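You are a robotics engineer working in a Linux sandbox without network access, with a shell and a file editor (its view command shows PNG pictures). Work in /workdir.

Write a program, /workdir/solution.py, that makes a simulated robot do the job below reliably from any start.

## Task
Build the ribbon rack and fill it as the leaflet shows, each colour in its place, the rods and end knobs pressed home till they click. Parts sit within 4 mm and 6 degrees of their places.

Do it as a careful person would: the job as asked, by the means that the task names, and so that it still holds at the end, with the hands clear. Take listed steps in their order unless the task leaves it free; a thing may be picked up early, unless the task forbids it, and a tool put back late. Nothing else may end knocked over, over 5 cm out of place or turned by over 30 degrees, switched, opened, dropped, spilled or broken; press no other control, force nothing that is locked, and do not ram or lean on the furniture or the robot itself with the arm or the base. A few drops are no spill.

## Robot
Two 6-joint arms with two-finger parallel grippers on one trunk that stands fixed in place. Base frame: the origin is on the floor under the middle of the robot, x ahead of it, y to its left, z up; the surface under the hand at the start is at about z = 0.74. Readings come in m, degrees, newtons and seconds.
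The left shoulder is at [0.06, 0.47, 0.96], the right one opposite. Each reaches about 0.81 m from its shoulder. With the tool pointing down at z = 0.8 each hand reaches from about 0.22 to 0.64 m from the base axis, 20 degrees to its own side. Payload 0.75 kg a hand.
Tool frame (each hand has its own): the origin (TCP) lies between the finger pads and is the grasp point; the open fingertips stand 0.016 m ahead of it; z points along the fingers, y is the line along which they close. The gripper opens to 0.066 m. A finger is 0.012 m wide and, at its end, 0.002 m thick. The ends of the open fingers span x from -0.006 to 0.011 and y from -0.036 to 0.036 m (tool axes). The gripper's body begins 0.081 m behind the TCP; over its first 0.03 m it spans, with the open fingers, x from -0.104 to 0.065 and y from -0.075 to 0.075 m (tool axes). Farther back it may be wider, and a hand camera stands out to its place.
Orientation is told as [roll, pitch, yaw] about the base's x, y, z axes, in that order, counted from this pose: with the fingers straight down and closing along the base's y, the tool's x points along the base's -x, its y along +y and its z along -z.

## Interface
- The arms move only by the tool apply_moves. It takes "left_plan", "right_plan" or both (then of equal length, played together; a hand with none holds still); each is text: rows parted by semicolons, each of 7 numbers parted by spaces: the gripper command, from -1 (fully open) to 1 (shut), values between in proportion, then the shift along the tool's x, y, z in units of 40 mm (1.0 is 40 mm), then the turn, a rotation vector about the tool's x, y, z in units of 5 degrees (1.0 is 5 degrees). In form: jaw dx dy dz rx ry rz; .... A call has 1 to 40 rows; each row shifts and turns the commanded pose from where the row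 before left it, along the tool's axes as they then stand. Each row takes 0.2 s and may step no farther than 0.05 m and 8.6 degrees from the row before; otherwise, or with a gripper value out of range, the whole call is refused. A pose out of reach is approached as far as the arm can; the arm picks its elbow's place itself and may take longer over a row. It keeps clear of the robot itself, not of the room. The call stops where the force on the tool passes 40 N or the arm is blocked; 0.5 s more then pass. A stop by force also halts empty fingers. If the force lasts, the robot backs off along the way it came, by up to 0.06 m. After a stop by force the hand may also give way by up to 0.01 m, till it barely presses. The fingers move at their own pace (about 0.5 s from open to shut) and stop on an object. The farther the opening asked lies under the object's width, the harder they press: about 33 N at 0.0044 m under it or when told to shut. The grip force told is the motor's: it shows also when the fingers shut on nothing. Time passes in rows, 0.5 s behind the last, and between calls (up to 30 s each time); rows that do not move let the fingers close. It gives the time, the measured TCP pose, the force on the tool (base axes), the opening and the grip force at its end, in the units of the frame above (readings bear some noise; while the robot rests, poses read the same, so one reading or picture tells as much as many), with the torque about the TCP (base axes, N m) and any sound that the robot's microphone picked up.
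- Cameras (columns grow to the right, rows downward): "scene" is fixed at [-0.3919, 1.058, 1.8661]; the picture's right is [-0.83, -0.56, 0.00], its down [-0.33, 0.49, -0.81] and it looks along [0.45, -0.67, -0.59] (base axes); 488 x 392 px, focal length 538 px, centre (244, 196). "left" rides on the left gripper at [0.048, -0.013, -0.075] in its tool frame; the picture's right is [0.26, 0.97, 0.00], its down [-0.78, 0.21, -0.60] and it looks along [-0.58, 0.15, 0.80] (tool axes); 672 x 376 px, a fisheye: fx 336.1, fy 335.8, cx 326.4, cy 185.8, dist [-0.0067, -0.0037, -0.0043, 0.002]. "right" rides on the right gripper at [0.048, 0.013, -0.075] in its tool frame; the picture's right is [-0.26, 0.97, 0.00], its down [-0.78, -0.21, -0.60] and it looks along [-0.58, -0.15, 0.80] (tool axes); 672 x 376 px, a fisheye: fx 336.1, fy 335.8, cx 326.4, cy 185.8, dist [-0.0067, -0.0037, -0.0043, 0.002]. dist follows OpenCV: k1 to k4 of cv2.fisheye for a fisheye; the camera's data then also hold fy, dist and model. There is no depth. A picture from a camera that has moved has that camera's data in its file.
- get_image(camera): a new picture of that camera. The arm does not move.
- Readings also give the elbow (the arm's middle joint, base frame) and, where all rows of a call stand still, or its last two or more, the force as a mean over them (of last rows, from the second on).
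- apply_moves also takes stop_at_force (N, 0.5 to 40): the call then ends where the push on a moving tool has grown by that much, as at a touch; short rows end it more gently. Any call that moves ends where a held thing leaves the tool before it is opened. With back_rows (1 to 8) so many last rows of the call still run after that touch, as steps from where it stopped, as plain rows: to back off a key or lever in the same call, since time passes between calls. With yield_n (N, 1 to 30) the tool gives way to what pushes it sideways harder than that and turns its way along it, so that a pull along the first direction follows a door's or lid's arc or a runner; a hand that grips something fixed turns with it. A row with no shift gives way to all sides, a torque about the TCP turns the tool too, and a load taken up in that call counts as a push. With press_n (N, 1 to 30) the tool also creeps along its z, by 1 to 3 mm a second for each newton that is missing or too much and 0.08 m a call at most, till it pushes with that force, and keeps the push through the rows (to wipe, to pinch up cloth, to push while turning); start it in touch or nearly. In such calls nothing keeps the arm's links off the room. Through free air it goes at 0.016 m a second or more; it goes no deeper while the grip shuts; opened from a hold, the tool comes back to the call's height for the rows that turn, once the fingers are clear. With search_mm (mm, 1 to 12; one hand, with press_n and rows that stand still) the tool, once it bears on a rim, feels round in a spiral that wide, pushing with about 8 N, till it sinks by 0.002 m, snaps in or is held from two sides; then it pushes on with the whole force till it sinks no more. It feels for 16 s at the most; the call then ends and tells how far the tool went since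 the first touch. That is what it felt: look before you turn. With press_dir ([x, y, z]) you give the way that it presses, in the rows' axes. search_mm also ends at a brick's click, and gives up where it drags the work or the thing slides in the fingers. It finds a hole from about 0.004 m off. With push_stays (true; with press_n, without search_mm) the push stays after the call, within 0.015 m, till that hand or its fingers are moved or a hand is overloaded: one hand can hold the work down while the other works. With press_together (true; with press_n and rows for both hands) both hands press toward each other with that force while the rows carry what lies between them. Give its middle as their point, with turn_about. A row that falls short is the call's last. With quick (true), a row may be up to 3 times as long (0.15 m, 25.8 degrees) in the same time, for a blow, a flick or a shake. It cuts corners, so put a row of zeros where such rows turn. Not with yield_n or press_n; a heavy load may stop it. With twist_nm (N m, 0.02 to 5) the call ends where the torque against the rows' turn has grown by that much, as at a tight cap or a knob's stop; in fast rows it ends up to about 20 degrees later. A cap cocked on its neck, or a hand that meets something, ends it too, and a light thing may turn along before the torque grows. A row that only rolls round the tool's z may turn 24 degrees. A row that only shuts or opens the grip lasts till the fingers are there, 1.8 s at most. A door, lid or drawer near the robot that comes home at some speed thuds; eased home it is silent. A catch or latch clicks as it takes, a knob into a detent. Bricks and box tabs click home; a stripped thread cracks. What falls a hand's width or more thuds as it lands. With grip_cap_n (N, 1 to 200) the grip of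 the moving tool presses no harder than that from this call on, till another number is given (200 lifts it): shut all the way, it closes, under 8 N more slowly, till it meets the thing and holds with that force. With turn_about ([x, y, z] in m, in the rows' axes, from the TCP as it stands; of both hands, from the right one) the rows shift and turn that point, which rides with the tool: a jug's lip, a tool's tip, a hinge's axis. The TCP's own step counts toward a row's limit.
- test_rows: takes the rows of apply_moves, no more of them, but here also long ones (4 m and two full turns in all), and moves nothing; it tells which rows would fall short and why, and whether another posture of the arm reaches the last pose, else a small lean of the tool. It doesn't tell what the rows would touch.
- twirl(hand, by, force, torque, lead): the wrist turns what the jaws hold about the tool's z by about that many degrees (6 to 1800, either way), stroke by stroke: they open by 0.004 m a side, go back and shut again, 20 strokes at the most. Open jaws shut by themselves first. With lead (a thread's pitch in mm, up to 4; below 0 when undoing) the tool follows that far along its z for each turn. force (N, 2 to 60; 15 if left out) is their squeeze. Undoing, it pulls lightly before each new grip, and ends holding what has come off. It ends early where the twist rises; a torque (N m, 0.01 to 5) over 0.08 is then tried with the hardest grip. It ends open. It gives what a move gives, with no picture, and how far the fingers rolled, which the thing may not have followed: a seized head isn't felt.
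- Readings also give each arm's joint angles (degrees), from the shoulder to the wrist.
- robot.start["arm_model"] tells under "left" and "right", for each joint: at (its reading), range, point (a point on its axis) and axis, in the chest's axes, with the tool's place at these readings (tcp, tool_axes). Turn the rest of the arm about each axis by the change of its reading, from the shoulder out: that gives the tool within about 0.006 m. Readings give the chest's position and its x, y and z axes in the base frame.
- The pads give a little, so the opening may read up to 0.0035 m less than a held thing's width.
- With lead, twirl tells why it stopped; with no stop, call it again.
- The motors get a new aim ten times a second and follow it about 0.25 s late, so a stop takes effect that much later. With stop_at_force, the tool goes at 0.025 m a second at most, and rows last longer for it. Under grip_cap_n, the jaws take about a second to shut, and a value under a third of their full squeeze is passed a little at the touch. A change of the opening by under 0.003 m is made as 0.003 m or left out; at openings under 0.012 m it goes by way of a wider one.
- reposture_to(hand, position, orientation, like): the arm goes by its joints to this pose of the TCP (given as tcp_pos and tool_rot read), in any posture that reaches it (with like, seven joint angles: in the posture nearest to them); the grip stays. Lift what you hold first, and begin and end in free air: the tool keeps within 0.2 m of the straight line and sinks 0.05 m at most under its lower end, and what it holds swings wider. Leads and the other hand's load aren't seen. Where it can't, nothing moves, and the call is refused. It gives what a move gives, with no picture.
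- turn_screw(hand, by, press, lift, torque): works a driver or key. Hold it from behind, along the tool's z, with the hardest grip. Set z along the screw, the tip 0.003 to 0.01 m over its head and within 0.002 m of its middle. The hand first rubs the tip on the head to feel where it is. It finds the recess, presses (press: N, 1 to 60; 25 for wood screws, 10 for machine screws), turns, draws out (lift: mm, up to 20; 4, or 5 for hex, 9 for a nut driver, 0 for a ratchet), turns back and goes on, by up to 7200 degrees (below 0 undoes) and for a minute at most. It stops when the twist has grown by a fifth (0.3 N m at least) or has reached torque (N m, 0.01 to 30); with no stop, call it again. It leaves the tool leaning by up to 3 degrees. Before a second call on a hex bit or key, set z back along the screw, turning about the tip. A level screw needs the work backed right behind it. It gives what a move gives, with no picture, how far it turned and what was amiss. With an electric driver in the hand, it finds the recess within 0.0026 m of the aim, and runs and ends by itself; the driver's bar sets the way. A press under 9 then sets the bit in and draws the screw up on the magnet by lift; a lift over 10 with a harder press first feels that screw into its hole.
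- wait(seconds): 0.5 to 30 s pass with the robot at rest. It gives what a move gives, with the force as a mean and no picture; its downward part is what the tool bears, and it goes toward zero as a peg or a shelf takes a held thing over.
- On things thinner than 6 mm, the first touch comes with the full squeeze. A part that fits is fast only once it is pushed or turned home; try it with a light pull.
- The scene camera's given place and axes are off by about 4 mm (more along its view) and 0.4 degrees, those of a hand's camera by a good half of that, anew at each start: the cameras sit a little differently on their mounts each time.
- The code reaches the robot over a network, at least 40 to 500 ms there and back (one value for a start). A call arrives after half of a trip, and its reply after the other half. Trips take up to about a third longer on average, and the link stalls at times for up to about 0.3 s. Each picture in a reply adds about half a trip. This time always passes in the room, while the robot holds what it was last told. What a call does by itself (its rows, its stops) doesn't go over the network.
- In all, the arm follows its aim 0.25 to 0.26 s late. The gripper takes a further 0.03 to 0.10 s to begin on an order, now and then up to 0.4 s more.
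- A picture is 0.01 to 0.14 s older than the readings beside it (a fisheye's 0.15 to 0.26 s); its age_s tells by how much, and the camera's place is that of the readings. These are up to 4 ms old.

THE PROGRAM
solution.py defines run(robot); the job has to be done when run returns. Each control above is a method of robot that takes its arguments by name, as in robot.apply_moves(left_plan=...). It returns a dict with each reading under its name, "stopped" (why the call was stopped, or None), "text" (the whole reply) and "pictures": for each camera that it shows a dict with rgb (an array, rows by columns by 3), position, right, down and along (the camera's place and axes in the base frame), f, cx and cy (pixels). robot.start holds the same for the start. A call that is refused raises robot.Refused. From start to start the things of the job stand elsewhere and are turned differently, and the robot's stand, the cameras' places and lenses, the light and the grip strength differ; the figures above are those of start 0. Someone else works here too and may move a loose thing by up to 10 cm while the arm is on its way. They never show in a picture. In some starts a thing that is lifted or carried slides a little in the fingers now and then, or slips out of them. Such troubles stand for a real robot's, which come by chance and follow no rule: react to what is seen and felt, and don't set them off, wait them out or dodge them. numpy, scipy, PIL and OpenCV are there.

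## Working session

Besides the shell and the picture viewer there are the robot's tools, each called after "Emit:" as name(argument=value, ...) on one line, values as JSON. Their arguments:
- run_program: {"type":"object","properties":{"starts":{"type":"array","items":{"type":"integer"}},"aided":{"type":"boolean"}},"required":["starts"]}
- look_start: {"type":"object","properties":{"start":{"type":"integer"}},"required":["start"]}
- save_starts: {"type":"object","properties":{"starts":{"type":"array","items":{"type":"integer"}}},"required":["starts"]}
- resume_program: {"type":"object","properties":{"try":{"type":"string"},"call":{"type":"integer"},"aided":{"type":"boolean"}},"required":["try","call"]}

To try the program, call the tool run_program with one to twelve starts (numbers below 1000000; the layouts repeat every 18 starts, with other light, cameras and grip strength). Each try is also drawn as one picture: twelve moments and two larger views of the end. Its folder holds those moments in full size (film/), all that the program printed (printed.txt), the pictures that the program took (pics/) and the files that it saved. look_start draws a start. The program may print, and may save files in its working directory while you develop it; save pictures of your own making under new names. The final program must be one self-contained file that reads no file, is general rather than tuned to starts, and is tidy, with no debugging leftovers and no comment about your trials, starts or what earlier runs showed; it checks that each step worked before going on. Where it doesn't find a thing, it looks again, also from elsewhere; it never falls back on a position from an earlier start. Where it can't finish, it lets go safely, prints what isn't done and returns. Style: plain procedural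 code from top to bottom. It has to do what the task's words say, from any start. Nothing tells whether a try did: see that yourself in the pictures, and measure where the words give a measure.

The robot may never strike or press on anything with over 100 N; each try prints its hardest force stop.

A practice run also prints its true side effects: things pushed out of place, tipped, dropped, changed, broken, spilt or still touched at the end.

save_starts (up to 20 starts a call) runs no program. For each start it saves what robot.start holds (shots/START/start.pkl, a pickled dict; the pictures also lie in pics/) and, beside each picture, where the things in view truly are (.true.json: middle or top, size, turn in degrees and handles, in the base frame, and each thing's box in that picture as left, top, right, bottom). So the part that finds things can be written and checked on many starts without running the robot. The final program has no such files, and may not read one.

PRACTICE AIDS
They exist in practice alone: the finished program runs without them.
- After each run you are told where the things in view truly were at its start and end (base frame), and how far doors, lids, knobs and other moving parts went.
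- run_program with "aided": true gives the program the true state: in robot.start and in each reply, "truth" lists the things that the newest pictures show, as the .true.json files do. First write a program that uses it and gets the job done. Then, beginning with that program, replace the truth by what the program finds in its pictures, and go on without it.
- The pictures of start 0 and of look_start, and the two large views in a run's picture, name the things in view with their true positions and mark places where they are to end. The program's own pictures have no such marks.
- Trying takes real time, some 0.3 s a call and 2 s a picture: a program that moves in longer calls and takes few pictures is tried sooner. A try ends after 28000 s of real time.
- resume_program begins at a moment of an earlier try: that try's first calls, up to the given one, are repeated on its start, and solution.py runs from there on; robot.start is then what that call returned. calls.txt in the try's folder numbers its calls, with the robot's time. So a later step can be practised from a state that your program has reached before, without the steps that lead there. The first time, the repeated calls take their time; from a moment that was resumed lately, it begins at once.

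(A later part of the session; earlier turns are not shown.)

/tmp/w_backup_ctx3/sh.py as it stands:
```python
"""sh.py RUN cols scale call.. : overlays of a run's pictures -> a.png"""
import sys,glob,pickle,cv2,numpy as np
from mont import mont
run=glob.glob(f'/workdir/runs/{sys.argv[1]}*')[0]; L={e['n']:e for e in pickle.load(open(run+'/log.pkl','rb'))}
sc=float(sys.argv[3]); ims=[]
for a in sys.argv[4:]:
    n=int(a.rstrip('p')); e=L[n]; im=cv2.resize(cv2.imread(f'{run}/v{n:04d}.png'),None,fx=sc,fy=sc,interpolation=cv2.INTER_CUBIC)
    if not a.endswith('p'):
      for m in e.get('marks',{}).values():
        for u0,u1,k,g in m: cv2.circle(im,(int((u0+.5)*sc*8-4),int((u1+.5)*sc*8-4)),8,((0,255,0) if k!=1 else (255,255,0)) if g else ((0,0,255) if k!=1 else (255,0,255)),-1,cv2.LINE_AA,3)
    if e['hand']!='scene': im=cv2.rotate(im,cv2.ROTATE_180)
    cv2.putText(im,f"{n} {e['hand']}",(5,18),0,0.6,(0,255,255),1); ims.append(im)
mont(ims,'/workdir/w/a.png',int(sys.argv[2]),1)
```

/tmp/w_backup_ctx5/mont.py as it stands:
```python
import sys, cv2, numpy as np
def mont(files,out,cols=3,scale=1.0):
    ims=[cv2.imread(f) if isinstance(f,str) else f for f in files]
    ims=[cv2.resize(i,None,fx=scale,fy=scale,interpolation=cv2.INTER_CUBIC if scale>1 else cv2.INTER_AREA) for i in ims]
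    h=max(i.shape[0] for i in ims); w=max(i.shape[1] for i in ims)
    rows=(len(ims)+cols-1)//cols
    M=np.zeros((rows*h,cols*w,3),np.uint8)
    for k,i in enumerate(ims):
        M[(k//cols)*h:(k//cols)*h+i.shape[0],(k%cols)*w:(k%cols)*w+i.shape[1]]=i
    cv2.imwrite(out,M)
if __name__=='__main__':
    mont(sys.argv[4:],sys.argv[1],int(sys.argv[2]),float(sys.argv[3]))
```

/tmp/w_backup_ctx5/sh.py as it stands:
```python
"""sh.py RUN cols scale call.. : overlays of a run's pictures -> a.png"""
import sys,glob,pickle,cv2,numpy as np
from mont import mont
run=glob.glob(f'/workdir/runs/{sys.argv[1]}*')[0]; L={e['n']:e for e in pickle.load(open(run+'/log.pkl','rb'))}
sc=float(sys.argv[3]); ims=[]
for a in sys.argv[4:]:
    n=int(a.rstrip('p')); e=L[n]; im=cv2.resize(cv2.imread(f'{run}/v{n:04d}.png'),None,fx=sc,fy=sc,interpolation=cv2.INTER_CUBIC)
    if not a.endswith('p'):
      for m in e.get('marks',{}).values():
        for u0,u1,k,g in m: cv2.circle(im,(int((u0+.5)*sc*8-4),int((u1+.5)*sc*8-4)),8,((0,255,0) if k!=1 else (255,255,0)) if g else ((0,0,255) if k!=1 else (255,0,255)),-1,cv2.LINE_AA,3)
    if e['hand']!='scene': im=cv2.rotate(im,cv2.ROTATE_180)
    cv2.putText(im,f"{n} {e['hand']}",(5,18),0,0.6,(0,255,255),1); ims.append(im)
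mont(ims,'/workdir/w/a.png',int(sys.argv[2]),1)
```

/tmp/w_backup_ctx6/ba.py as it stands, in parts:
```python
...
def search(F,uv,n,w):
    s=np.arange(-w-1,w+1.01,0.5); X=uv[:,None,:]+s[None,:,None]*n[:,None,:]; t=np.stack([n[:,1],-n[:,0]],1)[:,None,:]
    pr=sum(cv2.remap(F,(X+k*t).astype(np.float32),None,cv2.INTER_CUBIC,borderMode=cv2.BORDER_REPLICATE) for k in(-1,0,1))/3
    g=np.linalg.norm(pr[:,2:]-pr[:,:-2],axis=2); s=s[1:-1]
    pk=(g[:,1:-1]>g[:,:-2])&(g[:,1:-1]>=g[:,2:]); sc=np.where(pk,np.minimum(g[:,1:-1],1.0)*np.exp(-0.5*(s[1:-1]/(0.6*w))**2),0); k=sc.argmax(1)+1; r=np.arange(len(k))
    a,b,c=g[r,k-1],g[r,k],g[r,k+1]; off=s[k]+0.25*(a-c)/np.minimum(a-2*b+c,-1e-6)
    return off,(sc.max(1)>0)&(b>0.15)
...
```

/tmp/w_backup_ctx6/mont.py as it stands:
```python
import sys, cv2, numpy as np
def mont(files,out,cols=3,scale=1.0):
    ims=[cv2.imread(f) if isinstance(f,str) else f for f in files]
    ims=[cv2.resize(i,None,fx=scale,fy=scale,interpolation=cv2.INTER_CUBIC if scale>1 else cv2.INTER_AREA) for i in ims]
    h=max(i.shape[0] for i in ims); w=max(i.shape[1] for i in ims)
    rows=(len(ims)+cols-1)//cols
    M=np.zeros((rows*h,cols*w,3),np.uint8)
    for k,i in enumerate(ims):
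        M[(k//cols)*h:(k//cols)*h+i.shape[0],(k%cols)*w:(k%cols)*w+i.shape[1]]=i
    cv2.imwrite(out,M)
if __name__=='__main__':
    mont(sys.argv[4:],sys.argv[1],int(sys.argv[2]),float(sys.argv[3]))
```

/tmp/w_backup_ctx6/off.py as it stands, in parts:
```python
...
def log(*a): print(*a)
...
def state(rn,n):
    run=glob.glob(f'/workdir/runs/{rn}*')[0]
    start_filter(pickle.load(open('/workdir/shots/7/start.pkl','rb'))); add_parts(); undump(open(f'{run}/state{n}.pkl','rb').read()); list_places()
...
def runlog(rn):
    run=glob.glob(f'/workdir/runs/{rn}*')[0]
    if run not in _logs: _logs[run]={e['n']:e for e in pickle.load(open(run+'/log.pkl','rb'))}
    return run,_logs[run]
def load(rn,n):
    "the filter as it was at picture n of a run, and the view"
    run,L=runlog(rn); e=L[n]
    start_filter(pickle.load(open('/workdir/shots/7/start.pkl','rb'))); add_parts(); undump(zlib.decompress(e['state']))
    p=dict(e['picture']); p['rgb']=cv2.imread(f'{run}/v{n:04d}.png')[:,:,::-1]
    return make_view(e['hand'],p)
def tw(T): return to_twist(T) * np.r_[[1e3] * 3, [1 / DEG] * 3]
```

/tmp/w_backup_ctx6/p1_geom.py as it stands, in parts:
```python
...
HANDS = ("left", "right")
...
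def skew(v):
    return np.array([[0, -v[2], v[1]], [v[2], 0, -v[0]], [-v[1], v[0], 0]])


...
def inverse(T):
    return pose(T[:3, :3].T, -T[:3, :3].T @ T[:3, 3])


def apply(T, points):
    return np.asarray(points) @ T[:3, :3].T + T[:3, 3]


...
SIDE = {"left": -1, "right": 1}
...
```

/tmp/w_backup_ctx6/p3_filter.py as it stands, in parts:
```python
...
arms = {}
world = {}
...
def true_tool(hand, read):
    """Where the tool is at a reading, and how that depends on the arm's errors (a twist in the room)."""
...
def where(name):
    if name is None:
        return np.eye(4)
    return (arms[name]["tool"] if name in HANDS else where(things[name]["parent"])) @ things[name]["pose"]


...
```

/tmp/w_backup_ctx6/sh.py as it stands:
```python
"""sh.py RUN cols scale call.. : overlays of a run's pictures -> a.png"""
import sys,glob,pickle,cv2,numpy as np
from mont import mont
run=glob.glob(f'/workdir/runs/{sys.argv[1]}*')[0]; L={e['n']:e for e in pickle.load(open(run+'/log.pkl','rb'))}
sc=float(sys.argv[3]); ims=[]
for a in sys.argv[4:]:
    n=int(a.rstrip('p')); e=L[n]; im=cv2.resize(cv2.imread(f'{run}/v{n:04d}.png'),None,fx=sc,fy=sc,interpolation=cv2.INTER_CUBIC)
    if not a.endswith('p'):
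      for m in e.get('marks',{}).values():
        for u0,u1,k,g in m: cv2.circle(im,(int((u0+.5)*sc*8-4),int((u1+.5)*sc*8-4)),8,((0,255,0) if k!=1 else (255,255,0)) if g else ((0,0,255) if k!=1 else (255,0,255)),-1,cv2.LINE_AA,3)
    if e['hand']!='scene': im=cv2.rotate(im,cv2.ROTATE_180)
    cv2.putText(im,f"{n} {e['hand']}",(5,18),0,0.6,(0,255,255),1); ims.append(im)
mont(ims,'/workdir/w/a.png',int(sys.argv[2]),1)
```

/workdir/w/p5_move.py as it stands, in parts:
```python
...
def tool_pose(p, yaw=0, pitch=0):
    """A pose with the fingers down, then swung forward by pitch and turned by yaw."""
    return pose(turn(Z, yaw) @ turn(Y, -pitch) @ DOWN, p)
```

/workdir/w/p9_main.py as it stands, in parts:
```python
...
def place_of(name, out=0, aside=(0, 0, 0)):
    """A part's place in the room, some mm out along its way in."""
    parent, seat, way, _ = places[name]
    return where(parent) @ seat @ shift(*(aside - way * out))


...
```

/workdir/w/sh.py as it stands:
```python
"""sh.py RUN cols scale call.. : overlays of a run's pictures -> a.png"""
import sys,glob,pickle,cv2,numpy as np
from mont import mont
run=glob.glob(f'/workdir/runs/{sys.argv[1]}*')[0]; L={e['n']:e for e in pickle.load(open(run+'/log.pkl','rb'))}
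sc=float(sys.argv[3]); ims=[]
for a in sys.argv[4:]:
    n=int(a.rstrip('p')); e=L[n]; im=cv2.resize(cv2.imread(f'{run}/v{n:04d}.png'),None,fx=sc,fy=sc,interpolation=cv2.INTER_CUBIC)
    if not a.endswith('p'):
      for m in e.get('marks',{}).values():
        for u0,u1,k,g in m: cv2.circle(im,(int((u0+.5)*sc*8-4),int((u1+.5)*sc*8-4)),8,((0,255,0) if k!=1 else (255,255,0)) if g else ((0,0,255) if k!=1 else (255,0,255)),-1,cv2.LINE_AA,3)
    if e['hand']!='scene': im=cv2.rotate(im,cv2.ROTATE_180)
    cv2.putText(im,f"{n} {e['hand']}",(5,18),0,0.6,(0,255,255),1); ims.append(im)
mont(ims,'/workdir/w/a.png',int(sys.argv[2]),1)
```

```bash
cd /workdir/w; sed -n 1,24p ../runs/026_start218/log.txt | cut -c1-230; cat > t21.py <<'E'
from off import *
rn=sys.argv[1]; run,L=runlog(rn)
def gap():
    # where the filter puts the two tools for the same nominal spot, and how sure it is of their relation
    T={h:tool_pose([0.4,-0.03,0.9],30*SIDE[h],20) for h in HANDS}
    A=np.zeros((3,len(world['cov']))); d=0
    for h,s in (('left',1),('right',-1)):
        P,sl=true_tool(h,T[h]); p=np.array([0.42,-0.03,0.78]); q=apply(P@inverse(T[h]),p)
        A[:,arms[h]['at']]=s*np.hstack([np.eye(3),-skew(q)])@sl; d=d+s*q
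    return (d*1e3).round(1),(np.sqrt(np.diag(A@world['cov']@A.T))*1e3).round(1)
for n in [n for n,e in L.items() if e['name']=='get_image'][:int(sys.argv[2])]:
    v=load(rn,n); print(n,v['hand'][0],*gap())
E
python3 t21.py 026_start218 28
```

```text
  #1 l t2 n5 at [ 307.  263. 1037.] err [ 0.1  2.6 -2.5  0.2  0.2  0.1] F [3.8, -4.0, 2.1] gap 65.9 g 0.0
  #1 r t2 n5 at [ 308. -381. 1038.] err [ 0.4 -0.9 -1.  -0.2  0.1 -0.2] F [5.4, 2.8, 2.7] gap 65.9 g 0.0
  #2 l see 
  #2 l see try mat 1 [473. 361. 740.   0.  -0.  -3.] mat:67/0.97 up:115/0.99 rod1:42/0.98 rod2:38/0.95 rod3:34/0.94 knob1:16/0.94 knob2:16/1.00 knob3:9/1.00
  #3 r see 
  #3 r see try tray 1 [ 453. -344.  740.   -0.   -0.    6.] tray:118/0.99 s1:29/0.97 s2:26/0.88 s3:26/1.00 s4:27/0.93 s6:23/0.70 s7:23/0.96 s8:24/1.00 s9:8/1.00 s10:18/0.67 s11:18/1.00 s12:20/1.00
  #4 l t8 n4 at [ 303.  336. 1017.] err [ 1.1 -2.8  0.8  0.2 -0.2  0.1] F [3.9, -3.1, 2.4] gap 65.9 g 0.1
  #4 r t8 n4 at [ 287. -266. 1020.] err [-0.5  0.7  4.   0.1  0.1  0.6] F [-2.6, -4.4, -1.7] gap 65.9 g 0.1
  #5 l see mat:105/0.76 up:103/1.00 rod1:40/0.95 rod2:38/0.86 rod3:34/0.94 knob1:16/1.00 knob2:20/0.65
  #6 r see tray:90/0.96 s1:30/0.97 s2:38/0.89 s3:38/0.92 s4:27/0.93 s5:22/0.95 s6:28/0.96 s7:31/0.87 s8:28/0.86 s10:20/0.95 s11:26/0.81 s12:26/0.92
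  #7 l t12 n7 at [ 302.  186. 1017.] err [-1.1 -1.6  1.   0.2 -0.2 -0.3] F [-2.3, 3.7, -3.3] gap 65.9 g 0.1
  #7 r t12 n7 at [ 285. -420. 1016.] err [-0.3 -0.2 -0.8 -0.2 -0.2 -0.1] F [3.0, 2.7, 2.2] gap 65.9 g 0.1
  #8 l see mat:38/0.68 up:94/0.99 rod1:35/1.00 rod2:36/0.97 rod3:31/0.89 knob1:18/1.00 knob2:16/1.00 knob3:16/1.00
  #8 l see try mat 1 [472. 365. 740.   0.  -0.  -2.] mat:38/0.68 up:95/0.99 rod1:35/1.00 rod2:36/0.97 rod3:31/0.89 knob1:18/1.00 knob2:16/1.00 knob3:16/1.00
  #9 r see tray:123/0.98 s1:29/0.90 s2:30/1.00 s3:30/0.83 s4:29/0.97 s5:20/1.00 s6:23/0.96 s7:23/0.61 s8:22/1.00 s9:26/0.96 s10:20/1.00 s11:19/0.68 s12:19/1.00
  #10 r t16 n8 at [ 350. -154.  980.] err [-1.6  0.6 -3.8 -0.6  0.1  0. ] F [-2.8, -5.3, -0.7] gap 65.9 g 0.0
  #11 r see tray:55/0.96 s5:33/1.00 s6:35/0.91 s7:29/0.90 s8:9/0.78 s9:28/1.00 s10:34/0.94 s11:36/0.94 s12:36/0.81 mat:24/0.67
  #11 r see try base 4 [ 454.  -14.  768.    0.    0. -172.] mat:24/0.67 tray:56/0.95 base:195/0.93 up:18/0.06 rod1:25/0.00 rod2:19/0.05 s5:33/1.00 s6:35/0.91 s7:29/0.93 s8:9/0.78 s9:28/1.00 s10:34/0.94 s11:36/0.94 s12:36/0.81
  #12 r t20 n4 at [330. -58. 969.] err [ 0.5  0.  -2.1  0.   0.3  0.2] F [-3.0, -6.5, -1.8] gap 65.9 g 0.1
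  #13 r see mat:18/0.33 tray:45/1.00 base:208/0.94 s1:47/1.00 s2:34/0.91 s3:15/1.00 s5:42/0.93 s6:33/0.97 s7:29/1.00 s8:21/0.95 s9:13/0.92 s10:27/0.93 s11:26/0.96 s12:24/0.96
  #14 l t24 n9 at [266. 316. 950.] err [1.1 0.7 1.7 0.1 0.1 0.1] F [4.2, -3.5, 1.1] gap 65.9 g 0.1
  #15 l see mat:70/0.97 base:55/0.47 up:24/0.96 rod1:42/0.81 rod2:38/0.84 rod3:31/0.96 knob1:19/0.95 knob2:24/0.62 knob3:24/0.79
  #15 l see try bar 6 [ 305.  311.  750. -129.   12.  122.] mat:70/0.97 base:55/0.47 bar:126/0.83 up:24/0.96 rod1:42/0.76 rod2:38/0.82 rod3:32/0.94 knob1:19/0.95 knob2:24/0.62 knob3:24/0.79
  #16 l t28 n5 at [284. 353. 905.] err [ 0.8  0.   0.1 -0.2 -0.1 -0. ] F [-5.1, 0.5, -1.0] gap 65.9 g 0.0
2 l [0. 0. 0.] [12.6 13.9 12.2]
3 r [-0.5  0.5  0.2] [11.6 11.8 10.8]
5 l [2.3 6.7 6.1] [10.5  8.6  8.8]
6 r [1.4 4.3 4.2] [10.4  8.2  7.9]
8 l [-1.8  7.1  2.8] [10.   7.6  6.3]
9 r [-2.2  6.   3.9] [9.9 7.3 5.6]
11 r [-2.6  6.5  3.2] [9.7 7.2 5.1]
13 r [-12.8   5.7   0.1] [5.4 4.  4. ]
15 l [-13.5   6.   -0.1] [5.3 3.9 3.8]
17 l [-14.5   5.    0. ] [4.8 3.6 3.5]
20 r [-15.4   5.5  -0.2] [4.1 2.2 3.5]
22 r [-15.3   5.5   0. ] [4.1 2.2 3.4]
26 r [-15.3   5.4  -0.1] [4.1 2.2 3.4]
28 r [-15.1   5.5  -0. ] [4.  2.2 3.4]
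30 r [-15.3   5.4   0. ] [4.  2.2 3.4]
32 r [-15.6   5.6   0. ] [4.  2.2 3.4]
34 r [-15.7   5.7   0.1] [4.  2.2 3.4]
36 r [-15.7   5.8   0.1] [4.  2.2 3.4]
38 r [-15.7   5.8   0.2] [4.  2.2 3.4]
42 r [-15.7   5.8   0.3] [4.  2.1 3.4]
45 l [-15.8   5.7   0.1] [4.  2.2 3.4]
47 l [-15.2   5.5   2.6] [3.5 1.9 1.3]
51 l [-15.4   5.5   2.6] [3.5 1.9 1.2]
53 l [-15.7   5.5   2.4] [3.  1.7 1.2]
55 l [-18.1   5.2   1.9] [2.5 1.6 1.1]
59 l [-19.7   5.1   1.6] [2.2 1.5 1.1]
61 l [-19.8   5.    1.4] [2.1 1.5 1. ]
63 l [-19.9   4.8   1.6] [2.  1.5 1. ]
```

```bash
cd /workdir/w; for s in 224 230; do echo $s; grep -E "see try bar" ../runs/026_start$s/log.txt | cut -c1-70; sed -n '/== done knob 3/,/== held bar/p' ../runs/026_start$s/log.txt | cut -c1-200 | head -12; done
```

```text
224
  #15 l see try bar 6 [ 297.  338.  756. -100.   37.  109.] mat:86/0.7
== done knob 3 call 567
step left bar merit 0.45 G [-12.  25.   0. -69.  69. -69.] q [ 37.  15. 138.  -4.  30. -89.]
  #568 l t987 n11 at [273. 312. 835.] err [-3.8 -2.4  2.8 -0.2  0.2  0. ] F [3.0, -2.7, -1.0] gap 24.1 g 0.1
  #569 l see mat:64/0.98 base:12/1.00 bar:76/0.67 up:7/1.00
TROUBLE bar the bar is not where it was
  #570 l t992 n15 at [ 301.  362. 1029.] err [ 0.7  2.4 -0.9 -0.1 -0.3 -0.2] F [0.7, -0.4, -2.8] gap 24.1 g 0.0
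  #571 r t996 n11 at [ 300. -360. 1032.] err [-0.4  0.4  1.5  0.1 -0.2  0.1] F [5.0, 2.5, 2.1] gap 36.7 g 0.1
  #572 r t998 n5 at [ 298. -170. 1013.] err [ 1.5 -2.7  1.4  0.3  0.2 -0. ] F [-3.1, -4.3, -1.5] gap 65.8 g 0.0
  #573 r see mat:20/1.00 tray:95/1.00 base:96/0.98 up:41/1.00 knob1:20/1.00 knob2:20/0.90 knob3:13/0.85 s1:17/1.00 s2:6/1.00 s3:17/0.94 s4:18/0.89 s5:19/0.89 s6:6/0.83 s7:17/0.88 s8:28/1.00 s9:12/0.92
  #574 r t1001 n5 at [272. -91. 970.] err [-0.9 -0.3 -0.7  0.1 -0.2 -0.1] F [-2.5, -4.7, -0.7] gap 65.8 g 0.0
  #575 r see mat:16/0.75 tray:98/0.99 base:117/0.97 bar:29/0.41 up:50/1.00 knob1:23/0.52 knob2:21/0.90 knob3:18/0.94 s1:17/1.00 s2:14/1.00 s3:19/1.00 s4:17/0.94 s5:20/1.00 s6:3/0.67 s7:16/0.88 s8:28/0
  #576 l t1004 n3 at [248. 376. 951.] err [ 4.5  0.7 -6.  -0.1  0.   0.1] F [-0.9, -0.5, 0.6] gap 66.1 g 0.0
230
  #15 l see try bar 6 [327. 267. 780.  -3.  -2. 148.] mat:85/0.79 base
  #548 l see try bar 6 [350. 251. 777. -10.  -4. 159.] mat:98/0.99 bas
  #550 l see try bar 6 [361. 250. 754.  19.  92. -17.] mat:91/0.98 bas
== done knob 3 call 538
step left bar merit 0.65 G [   0.   53.    8.  127. -127.    0.] q [ 49.  22. 119.  -6.  42. -67.]
  #539 l t1003 n10 at [298. 216. 846.] err [ 0.9  0.3 -0.2 -0.1  0.2  0.1] F [4.5, -3.4, -0.3] gap 30.1 g 0.2
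  #540 l see mat:39/0.82 base:90/0.91 bar:63/0.00 up:58/0.91
TROUBLE bar the bar is not where it was
  #541 l t1008 n14 at [ 299.  360. 1031.] err [-0.8 -0.3  1.   0.1 -0.  -0.2] F [3.8, -1.5, 1.2] gap 30.1 g 0.0
  #542 r t1012 n11 at [ 301. -361. 1030.] err [ 0.6 -0.6  0.1 -0.  -0.2 -0.1] F [4.2, 2.5, 0.5] gap 36.9 g 0.1
  #543 l t1014 n6 at [ 268.  140. 1011.] err [-0.6  0.9 -0.8  0.1  0.1  0. ] F [-2.8, 3.3, -0.7] gap 66.0 g 0.0
  #544 l see mat:33/0.97 tray:56/0.98 base:114/0.80 up:100/0.99 knob2:9/0.67 knob3:9/0.67 s1:16/1.00 s2:19/0.89 s3:17/1.00 s4:18/1.00 s5:18/1.00 s6:18/1.00 s7:17/0.65 s8:10/0.70 s9:15/0.27 s10:18/1.00
  #545 l t1017 n2 at [314. 130. 970.] err [-0.7 -0.  -0.8  0.2  0.   0.1] F [-4.3, 3.5, -0.9] gap 66.0 g 0.1
  #546 l see mat:13/1.00 tray:65/0.97 base:122/0.87 up:81/0.96 knob2:7/0.43 knob3:7/0.57 s1:19/1.00 s2:12/0.92 s3:19/1.00 s4:21/1.00 s5:20/0.95 s6:20/1.00 s7:18/1.00 s8:11/0.45 s9:12/0.25 s10:21/1.00 
  #547 l t1020 n6 at [275. 306. 973.] err [ 0.7 -0.5  1.1  0.   0.2 -0.1] F [4.5, -3.4, 0.2] gap 66.0 g 0.1
```

```bash
cd /workdir/w; python3 sh.py 026_start230 2 1 15 17 540 548 550 552p; sed -n '/== done knob 3/,/== done bar/p' ../runs/026_start230/log.txt | cut -c1-150 | tail -n +13 | grep -vE "^  #[0-9]+ [lr] (t|see [mtfb])" | head -20
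```

```text
step left bar merit 0.42 G [-12. -24.   0. -78.  54. -54.] q [ 48.  34. 104. -20.  56. 128.]
step right bar merit 0.08 G [  0.  50.   8. 116. 116. -21.] q [ 48.  18.  82.   9.  47. -87.]
== held bar call 573
   lined up bar [ 1.   0.1 -1.4  0.  -0.2 -0.4] hold [ -44.4    0.1   27.2  116.9 -117.3  -20.5]
   entered bar 4.5 3.1 [ 0.5 -0.3  8.9  0.3  0.  -0.3]
   entered bar 8.5 7.3 [ 0.5  0.1  4.7  0.2 -0.   0.2]
   seated bar [-0.2  0.9  0.1  0.2  0.1  0.1]
   placed bar 95/0.97 [ 0.7  0.1 -0.3  0.4 -0.6  0.1] base [353.3   7.1 768.2  -0.    0.   -8.7]
== done bar call 592
```

View /workdir/w/a.png

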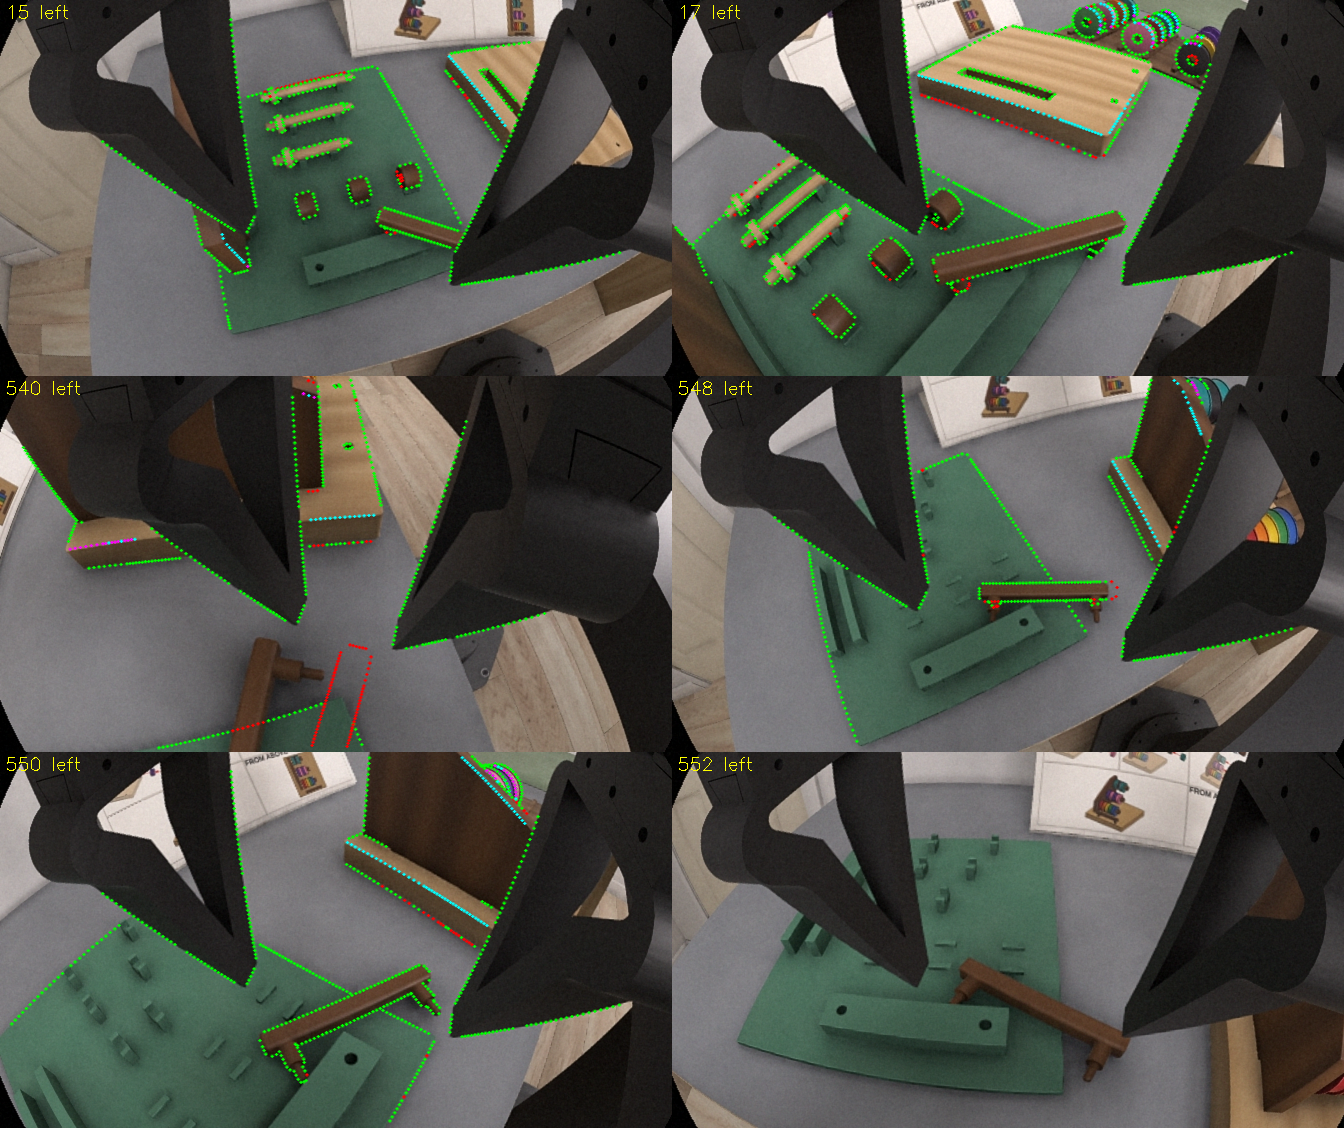

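```bash
cd /workdir/w; sed -n '/== held rod 1/,/== done rod 1/p' ../runs/026_start219/log.txt | grep -E "lined|entered|TROUBLE|push|STOP|heard|step" | cut -c1-150 | head -64; python3 t21.py 026_start219 400 | awk 'NR%12==0' | head -12
```

```text
   lined up rod 1 [-1.5  1.1 -1.1  0.  -0.  -0.1] hold [ -14.3   -0.1   19.9  108.2 -113.7  -44. ]
   entered rod 1 4.5 0.2 [  0.2 -11.2  -0.1   1.7   0.    0.6]
   lined up rod 1 [-0.8  1.3  1.2  0.1 -0.1  0.2] hold [ -15.    -0.    19.6  109.5 -115.3  -42.2]
   entered rod 1 4.5 -0.0 [ -0.5 -11.4   0.3   2.1   0.1   0.8]
   lined up rod 1 [-0.9  1.4  0.5  0.2 -0.2  0.2] hold [ -15.2    0.1   18.7  111.  -117.   -40. ]
   entered rod 1 4.5 -0.9 [  0.5 -12.3  -0.2   2.7  -0.1   0.4]
   lined up rod 1 [ 0.1  0.1  0.8 -0.1 -0.1  0.2] hold [ -15.4    0.1   17.4  113.2 -118.7  -37.5]
   entered rod 1 4.5 -1.2 [  4.5 -12.6  -1.5   1.4  -0.1   0.6]
   lined up rod 1 [-0.1  2.1  0.5 -0.4  0.1  0.1] hold [ -15.8    0.1   16.8  114.4 -119.7  -36.1]
   entered rod 1 4.5 -0.7 [  0.9 -12.1  -1.3   0.6   0.    0.7]
   lined up rod 1 [ 0.1  0.4  0.8 -0.   0.   0.2] hold [ -16.2    0.1   16.5  115.1 -120.3  -35.2]
   entered rod 1 4.5 -1.0 [  2.7 -12.4  -0.    1.4   0.    0.6]
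   lined up rod 1 [-0.4  1.   0.2 -0.3 -0.2  0. ] hold [ -16.5    0.1   15.8  116.4 -121.2  -33.6]
   entered rod 1 4.5 -0.5 [  1.1 -11.9  -2.2   1.9   0.3   0.2]
   lined up rod 1 [-0.8  1.9  1.9 -0.5 -0.2 -0. ] hold [ -17.     0.1   15.4  117.8 -122.3  -31.9]
   entered rod 1 4.5 -1.1 [  3.9 -12.5   1.4   3.9   0.1   0.3]
   lined up rod 1 [-0.8 -1.3 -0.3  0.2  0.1 -1. ] hold [ -17.3    0.2   13.9  120.5 -124.9  -28.1]
   entered rod 1 4.5 -0.7 [  0.2 -12.1   1.1   0.3   0.2   0.2]
TROUBLE rod 1 the rod 1 catches at its place
step right rod 1 merit 1 G [   1.  -20.    8. -121.  125.   28.] q [ 26. -24. 120.  -1.  74.   6.]
   lined up rod 1 [ 0.8  0.9  2.   0.3  0.2 -0.1] hold [-16.4   0.3  12.  103.2 -94.9  23. ]
   entered rod 1 4.5 1.0 [  3.1 -10.4  -0.9   0.7   0.3  -0.2]
   lined up rod 1 [ 1.7  0.8  0.9 -0.4  0.5  0.3] hold [-16.5   0.3  11.7 103.3 -95.4  23.8]
   entered rod 1 4.5 1.1 [  2.1 -10.3  -0.3   0.4   0.1  -0.3]
   lined up rod 1 [-0.   2.2 -0.5 -0.8  0.2 -0.1] hold [-16.5   0.2  11.6 103.3 -95.5  23.9]
   entered rod 1 4.5 1.5 [ 1.6 -9.9 -0.5  0.3  0.2 -0.6]
   entered rod 1 8.5 1.7 [ 3.7 -9.7 -2.3  1.5  0.1  0.5]
   lined up rod 1 [ 1.3  1.2  1.6 -0.1  0.2  0.6] hold [-16.5  -0.1  10.4 104.4 -96.9  27.2]
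   entered rod 1 4.5 1.1 [  2.8 -10.3   0.8   0.5   0.2  -0.1]
   lined up rod 1 [ 1.   1.3 -0.5 -0.6 -0.   0.4] hold [-16.2  -0.   10.1 104.3 -97.1  27.4]
   entered rod 1 4.5 1.6 [ 0.7 -9.8  0.1  0.3  0.3 -0.5]
   entered rod 1 8.5 1.6 [ 3.  -9.8 -2.7  0.8  0.3  1. ]
   lined up rod 1 [ 0.8  1.1  0.6  0.2 -0.   0.2] hold [ -14.9   -0.     7.8  104.5 -100.2   32. ]
   entered rod 1 4.5 0.3 [  0.9 -11.1   2.6   0.6   0.3  -0.4]
   lined up rod 1 [-0.7  0.5  0.2 -1.1  0.1 -0.1] hold [ -14.9    0.     7.7  104.5 -100.4   32. ]
   entered rod 1 4.5 0.8 [  0.6 -10.6  -1.4   0.8   0.1   0.4]
   lined up rod 1 [ 0.2  1.5  0.7 -0.9  0.   0.2] hold [ -14.8    0.     7.3  104.6 -101.1   33. ]
   entered rod 1 4.5 1.0 [  3.1 -10.4   0.7   0.3   0.2  -0.4]
   lined up rod 1 [ 0.3  2.1  1.3 -0.4 -0.   0.7] hold [ -14.6    0.1    6.8  104.6 -101.9   33.8]
   entered rod 1 4.5 1.4 [  0.2 -10.    1.2   0.3   0.1  -0.5]
   entered rod 1 8.5 1.6 [ 2.3 -9.8 -1.1  0.6 -0.1  0.6]
TROUBLE rod 1 the rod 1 catches at its place
step right rod 1 merit 1 G [  -4.  -15.    5. -105.  102.  -35.] q [ 26. -24. 120.  -1.  74.   6.]
step left rod 1 merit 0.9 G [ -4. -76.  -5. -55.   4. -71.] q [ 68.  12.  86.  -6.  49. 109.]
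step left rod 1 merit 1 G [  -0.  -76.    6. -108.  108.   33.] q [ 67.  10.  89.  -3.  45. 105.]
step right rod 1 merit 0.47 G [  5. -18.  -6.  16. -47. -92.] q [46. 23. 78. 36. 52. 85.]
   lined up rod 1 [-0.3  0.7  0.6  0.1  0.   0. ] hold [-18.4  -0.1  19.6 103.4 -88.9  16.5]
   entered rod 1 4.5 0.3 [  0.6 -11.1   1.5   3.1   0.2   1.1]
   lined up rod 1 [ 0.4  1.3  0.8 -0.4  0.3  0.3] hold [-18.6  -0.2  18.1 104.  -90.8  19.5]
   entered rod 1 4.5 -0.0 [  2.2 -11.4  -0.2   0.6  -0.1  -0.2]
   lined up rod 1 [ 0.9  1.8  0.4 -0.8 -0.   0.1] hold [-18.8  -0.2  18.1 104.  -91.1  19.9]
   entered rod 1 4.5 0.5 [  2.1 -10.9   0.2   1.1   0.1  -0.3]
   lined up rod 1 [ 0.4  1.4 -0.  -0.6  0.2  0.4] hold [-18.8  -0.2  17.6 104.1 -91.8  20.8]
   entered rod 1 4.5 0.3 [  3.  -11.1   0.5   1.2   0.1   0.4]
   lined up rod 1 [-1.   1.8  2.1 -0.6  0.3  0.5] hold [-19.   -0.2  16.9 104.2 -92.8  22.3]
   entered rod 1 4.5 1.7 [ 0.4 -9.7  2.5  2.5  0.2  0.5]
   entered rod 1 8.5 7.3 [ 2.4 -4.1  0.5  2.1  0.2  1.7]
   push 4 short [ 5.2 -4.7 -0.9 -0.1  0.1 -0.9]
   push 8 short [ 5.3 -4.6 -1.1 -0.4  0.1 -1.1]
   push 12 short [ 5.4 -3.5 -0.9 -0.1  0.1 -1.1]
   push 16 short [ 4.9 -2.4  0.1  0.1  0.2 -0.9]
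   push 20 short [ 4.3 -0.6  0.7  0.3  0.  -0.5]
   push 24 short [ 4.  -0.6  0.6  0.2 -0.  -0.4]
   push 28 short [ 3.5 -0.8  0.9  0.1  0.1 -0.4]
22 l [ 5.3  5.  -6.6] [3.5 2.3 3.2]
56 l [ 5.8  5.1 -5.1] [1.5 1.4 1.3]
82 l [ 5.5  5.1 -4.6] [1.1 1.1 1.1]
114 l [ 6.1  5.3 -3.7] [0.8 0.9 0.9]
135 l [ 6.1  5.3 -3.6] [0.8 0.9 0.7]
156 l [ 6.   5.1 -3.7] [0.8 0.8 0.7]
179 l [ 5.9  5.  -3.7] [0.7 0.8 0.6]
200 r [ 6.   5.  -4.1] [0.6 0.7 0.5]
220 r [ 5.8  4.9 -4.3] [0.6 0.7 0.5]
240 r [ 5.6  4.9 -4.4] [0.6 0.7 0.5]
261 r [ 5.5  4.8 -4.5] [0.6 0.7 0.5]
296 l [ 5.6  4.9 -4.8] [0.5 0.5 0.4]
```

```bash
cd /workdir/w; sed -n '/== held rod 1/,/== done rod 1/p' ../runs/026_start219/log.txt | cut -c1-170 | head -36 | sed 's/ s[0-9]*:[0-9./]*//g'
```

```text
== held rod 1 call 103
  #104 r t180 n11 at [340. -82. 819.] err [-0.8 -0.8 -0.6 -0.3  0.2  0.2] F [1.1, 0.7, 2.0] gap 10.4 g 33.0
  #105 l t185 n21 at [216.  27. 909.] err [-0.7  0.3 -0.9  0.1  0.2 -0. ] F [1.2, -0.4, 1.9] gap 65.9 g 0.0
  #106 l see mat:34/0.97 tray:32/1.00 base:116/0.87 bar:64/0.92 up:96/0.97 rod1:38/0.93 rod2:6/0.83 knob1:13/0.92 knob2:7/0.57 knob3:9/0.56
  #107 r t187 n1 at [341. -47. 819.] err [-1.4  0.3 -0.6 -0.1 -0.1  0.2] F [-4.1, -3.9, 1.1] gap 10.4 g 33.3
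  #108 l see mat:34/0.97 tray:33/1.00 base:120/0.89 bar:65/0.91 up:95/0.95 rod1:44/0.88 rod2:7/0.86 knob1:12/0.83 knob2:7/0.57 knob3:8/0.50
  #109 r see f-1:69/0.68 f1:71/0.73 base:50/0.96 up:31/0.81 rod1:51/1.00
  #110 r t190 n3 at [343. -20. 818.] err [-1.1  0.6 -1.1  0.2  0.   0. ] F [-5.0, -4.5, 1.0] gap 10.4 g 33.1
  #111 l see mat:34/0.94 tray:32/1.00 base:120/0.81 bar:65/0.93 up:95/0.94 rod1:40/0.97 rod2:7/0.86 knob1:12/1.00 knob2:7/0.57 knob3:8/0.62
  #112 r see f-1:69/0.83 f1:71/0.79 base:102/0.95 up:53/0.83 rod1:50/0.99
   lined up rod 1 [-1.5  1.1 -1.1  0.  -0.  -0.1] hold [ -14.3   -0.1   19.9  108.2 -113.7  -44. ]
  #113 r t193 n4 at [346. -12. 818.] err [ 0.4 -2.8 -1.3 -0.4  0.1  0.2] F [-8.2, -13.6, 4.5] gap 10.6 g 32.8
  #114 l see mat:33/0.97 tray:32/1.00 base:109/0.72 bar:65/0.95 up:96/1.00 rod1:31/0.96 rod2:7/0.71 knob1:12/0.92 knob2:7/0.57 knob3:8/0.62
  #115 r see f-1:69/0.74 f1:71/0.82 base:97/0.97 up:59/0.86 rod1:49/0.99
   entered rod 1 4.5 0.2 [  0.2 -11.2  -0.1   1.7   0.    0.6]
  #116 r t196 n3 at [344. -25. 818.] err [-0.8  0.3 -0.5 -0.1  0.1  0.1] F [5.2, 5.3, 0.9] gap 10.6 g 33.0
  #117 r t197 n1 at [345. -18. 820.] err [-0.2  0.   0.1 -0.  -0.   0.1] F [-4.6, -4.6, 2.0] gap 10.6 g 33.0
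  #118 l see mat:33/0.97 tray:32/1.00 base:118/0.81 bar:65/0.95 up:96/0.96 rod1:31/0.98 rod2:7/0.71 knob1:11/0.82 knob2:7/0.43 knob3:8/0.50
  #119 r see f-1:69/0.83 f1:71/0.83 base:100/0.99 up:50/0.88 rod1:49/1.00
   lined up rod 1 [-0.8  1.3  1.2  0.1 -0.1  0.2] hold [ -15.    -0.    19.6  109.5 -115.3  -42.2]
  #120 r t200 n4 at [346. -10. 818.] err [-0.4 -3.  -1.  -0.4  0.1  0.6] F [-7.3, -11.3, 4.2] gap 10.6 g 32.8
  #121 l see mat:33/0.97 tray:32/1.00 base:110/0.75 bar:65/0.95 up:96/0.99 rod1:28/0.99 rod2:7/0.71 knob1:10/0.80 knob2:7/0.57 knob3:8/0.38
  #122 r see f-1:70/0.80 f1:71/0.79 base:97/0.97 up:55/0.87 rod1:49/0.99
   entered rod 1 4.5 -0.0 [ -0.5 -11.4   0.3   2.1   0.1   0.8]
  #123 r t203 n3 at [346. -23. 819.] err [ 0.3  0.3  0.2  0.1  0.1 -0.3] F [5.4, 4.8, 0.1] gap 10.6 g 32.8
  #124 r t204 n1 at [346. -17. 820.] err [-0.2 -0.4 -0.5  0.  -0.1 -0. ] F [-4.9, -4.9, 0.3] gap 10.6 g 32.4
  #125 l see mat:33/0.97 tray:32/1.00 base:116/0.79 bar:65/0.95 up:96/0.97 rod1:30/0.99 rod2:7/0.86 knob1:10/1.00 knob2:7/0.43 knob3:8/0.50
  #126 r see f-1:70/0.84 f1:71/0.85 base:93/0.98 up:42/0.76 rod1:50/1.00
   lined up rod 1 [-0.9  1.4  0.5  0.2 -0.2  0.2] hold [ -15.2    0.1   18.7  111.  -117.   -40. ]
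  #127 r t207 n4 at [348. -10. 818.] err [ 0.4 -4.6 -1.1 -0.4 -0.   0.5] F [-7.1, -12.0, 3.5] gap 10.6 g 33.4
  #128 l see mat:33/0.97 tray:32/1.00 base:109/0.75 bar:65/0.96 up:94/0.99 rod1:27/0.95 rod2:7/0.86 knob1:10/1.00 knob2:7/0.57 knob3:8/0.50
  #129 r see f1:71/0.80 base:101/0.99 up:51/0.82 rod1:51/0.99
   entered rod 1 4.5 -0.9 [  0.5 -12.3  -0.2   2.7  -0.1   0.4]
  #130 r t210 n3 at [347. -22. 819.] err [-0.1  0.2  0.4 -0.   0.3  0.1] F [5.0, 6.2, 0.7] gap 10.6 g 32.9
  #131 r t212 n1 at [349. -16. 820.] err [ 0.4 -0.9 -0.6 -0.  -0.1  0.1] F [-4.7, -5.2, 1.0] gap 10.6 g 33.5
  #132 l see mat:33/0.97 tray:32/1.00 base:115/0.82 bar:65/0.94 up:94/0.95 rod1:25/0.96 rod2:7/0.86 knob1:10/1.00 knob2:6/0.50 knob3:8/0.50
```

```bash
cd /workdir/w; python3 sh.py 026_start219 2 1 125 126 128 129 128p 129p
```

```text
(no output)
```

View /workdir/w/a.png

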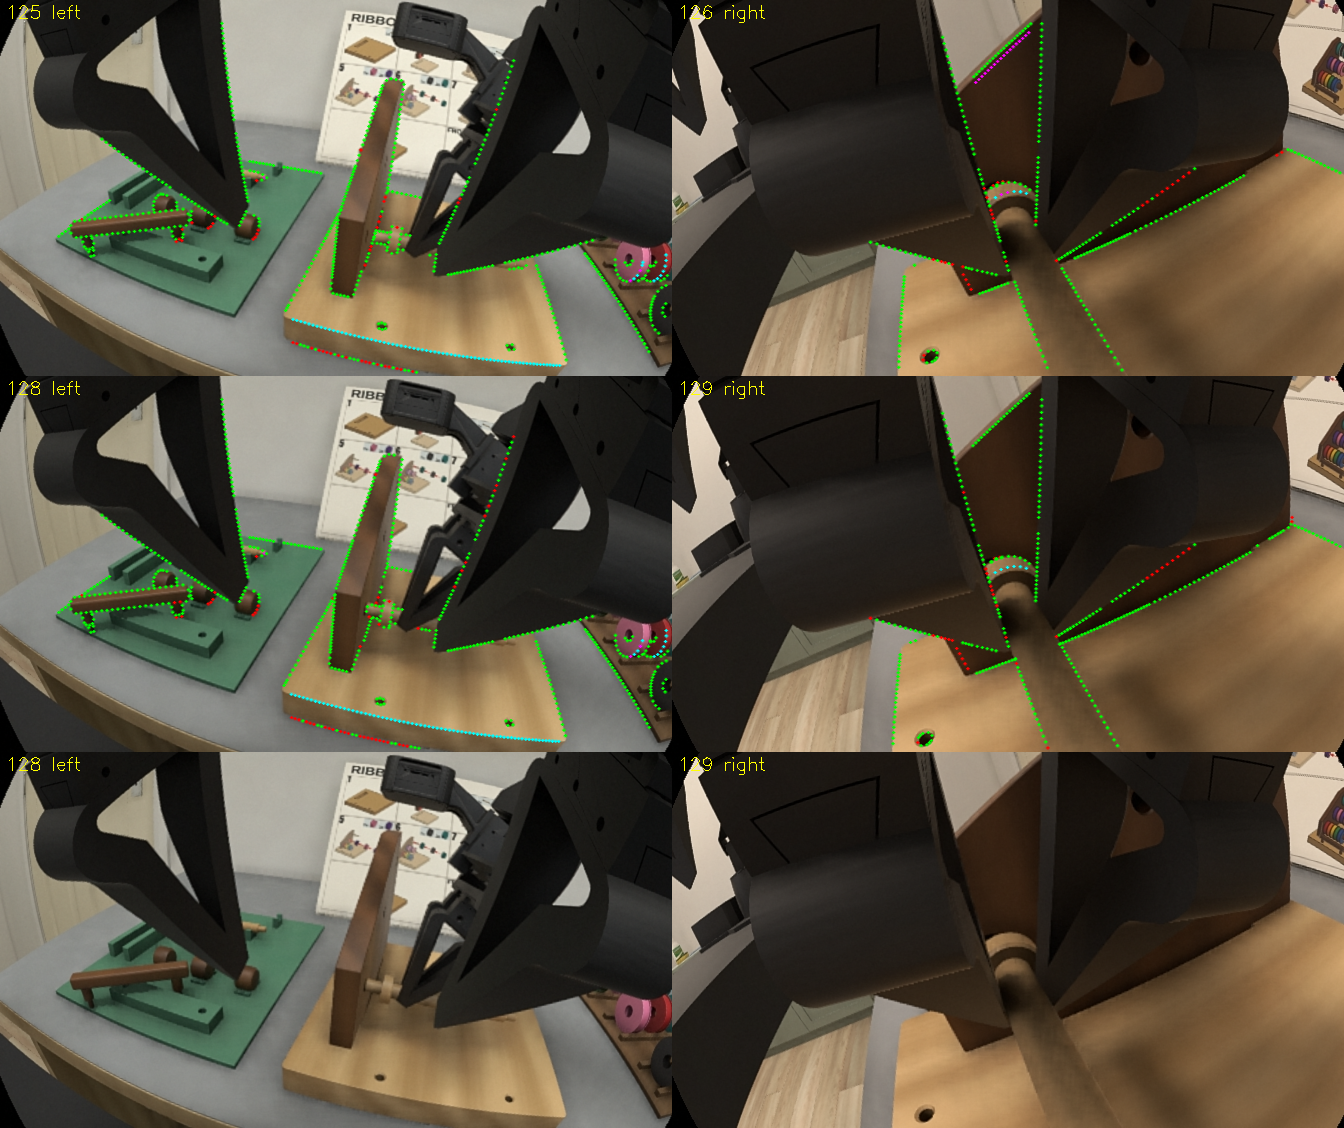

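```bash
cd /workdir/w; cat > t22.py <<'E'
from off import *
import re
for rn in sys.argv[1:]:
    txt=open(f'/workdir/runs/026_start{rn}/log.txt').read(); rn='026_start'+rn; out=[]
    for tag in ('done upright','done rod 1','done rod 2','done rod 3','done knob 3','end'):
        m=re.search(r'== %s call (\d+)'%tag,txt)
        if not m: continue
        state(rn,int(m.group(1))); out.append(' '.join('%4.1f'%v for v in tw(inverse(place_of('upright'))@where('upright'))))
    print(rn[-3:],' | '.join(out))
E
python3 t22.py 216 217 219 220 221 222 224 229 230 232 233; python3 sh.py 026_start219 2 1 109 112 109p 112p
```

```text
216  0.3  1.4  0.4 -0.1  0.2 -0.2 |  1.2  0.9  0.2  0.2  0.1  0.1 |  0.4  0.4  0.3 -0.1 -0.1  0.1 |  0.3  0.7  0.0 -0.5 -0.3  0.1 |  1.2  1.3 -0.3 -0.1 -0.2 -0.1 |  1.7  0.0 -0.0  1.1 -0.0 -0.1
217  0.3  1.3  0.5 -0.0  0.1 -0.1 |  0.9  0.9  0.1  0.2 -0.0  0.0 |  0.4  0.7  0.1 -0.9 -0.1  0.0 |  0.3  0.9 -0.0 -0.9 -0.2 -0.2 |  1.0  0.6  0.0  0.9 -0.1 -0.3 |  0.9  0.2  0.3  0.9 -0.0 -0.1
219  0.1  1.5  0.3 -0.0 -0.1 -0.2 |  0.8  1.0  0.1  0.2 -0.0  0.0 |  0.5  0.7  0.2 -0.0 -0.2  0.1 |  0.8  0.9  0.2  0.2 -0.1 -0.2 |  1.1  0.5  0.2  0.4  0.0 -0.1 |  1.4 -0.1  0.4  1.1  0.0 -0.2
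220  0.2  1.3  0.3 -0.1  0.1 -0.2 |  1.3  0.8  0.1  0.0  0.1  0.1 |  1.0  1.0 -0.0 -0.1 -0.1  0.0 |  1.0  1.1 -0.1 -0.8  0.1 -0.1 |  1.0  1.3 -0.3  0.9 -0.2 -0.1 |  1.0  0.9 -0.2  0.9 -0.2  0.1
221 -0.2  0.0  0.5 -0.1  0.1 -0.1 |  0.8  1.1  0.1  0.2  0.1  0.1 |  0.1  0.6  0.2 -0.1 -0.0  0.1 |  0.1  1.1 -0.1  0.1 -0.2  0.0 |  1.2  1.0 -0.1  0.2 -0.2 -0.1 |  1.1  0.1 -0.3  1.1 -0.1 -0.1
222  0.3  1.6  0.5 -0.0  0.2 -0.1 |  0.7  0.9  0.1  0.2  0.1  0.0 |  0.3  0.7  0.3 -0.8 -0.1  0.0 |  0.4  1.1  0.2 -0.4 -0.1 -0.1 |  0.4  0.8  0.2  0.9 -0.2 -0.2 |  0.5  0.5  0.0  1.0 -0.2 -0.0
224  0.1  0.1  0.4 -0.2  0.1  0.0 |  0.9  1.0  0.1 -0.0  0.1  0.1 |  0.7  0.9  0.2 -0.1 -0.0  0.1 |  0.0  1.1  0.1 -0.5 -0.2 -0.2 |  1.1  0.5 -0.2  0.4 -0.2 -0.2 |  1.3  0.7  0.2  1.1 -0.0  0.1
229  0.3  1.4  0.5 -0.0  0.1 -0.2 |  0.8  0.6  0.2  0.0  0.1 -0.1 |  0.5  0.6  0.2 -0.2 -0.0  0.1 |  0.3  1.7 -0.0 -0.1 -0.2 -0.1 |  1.0  0.2  0.2  0.6 -0.2 -0.4 |  0.7 -0.2  0.4  0.7 -0.1 -0.1
230  0.4  1.3  0.5 -0.2  0.3 -0.1 |  1.4  0.8  0.1 -0.0  0.0 -0.0 |  0.3  0.6  0.2 -0.0 -0.1  0.1 |  0.6  0.7  0.1 -0.3 -0.0 -0.1 |  1.3  1.4 -0.3 -0.1 -0.3 -0.1 |  1.7  0.8  0.1  1.3 -0.0  0.0
232  0.2  1.3  0.3 -0.1  0.1 -0.1 |  1.6  1.0 -0.3 -0.1  0.3  0.1 |  1.2  0.8  0.1 -0.4 -0.0  0.1 |  0.8  0.9  0.0  0.0 -0.1 -0.3 |  0.9  0.7  0.3  0.9 -0.0 -0.2 |  0.9  0.4  0.1  0.9 -0.0  0.0
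233  0.3  1.4  0.6 -0.1  0.2 -0.1 |  1.1  1.0  0.2 -0.0  0.1  0.2 |  0.6  0.7  0.2 -0.1 -0.1  0.1 |  0.9  1.1  0.0  0.2 -0.3 -0.3 |  0.5 -0.4  0.0 -0.2 -0.1  0.1
```

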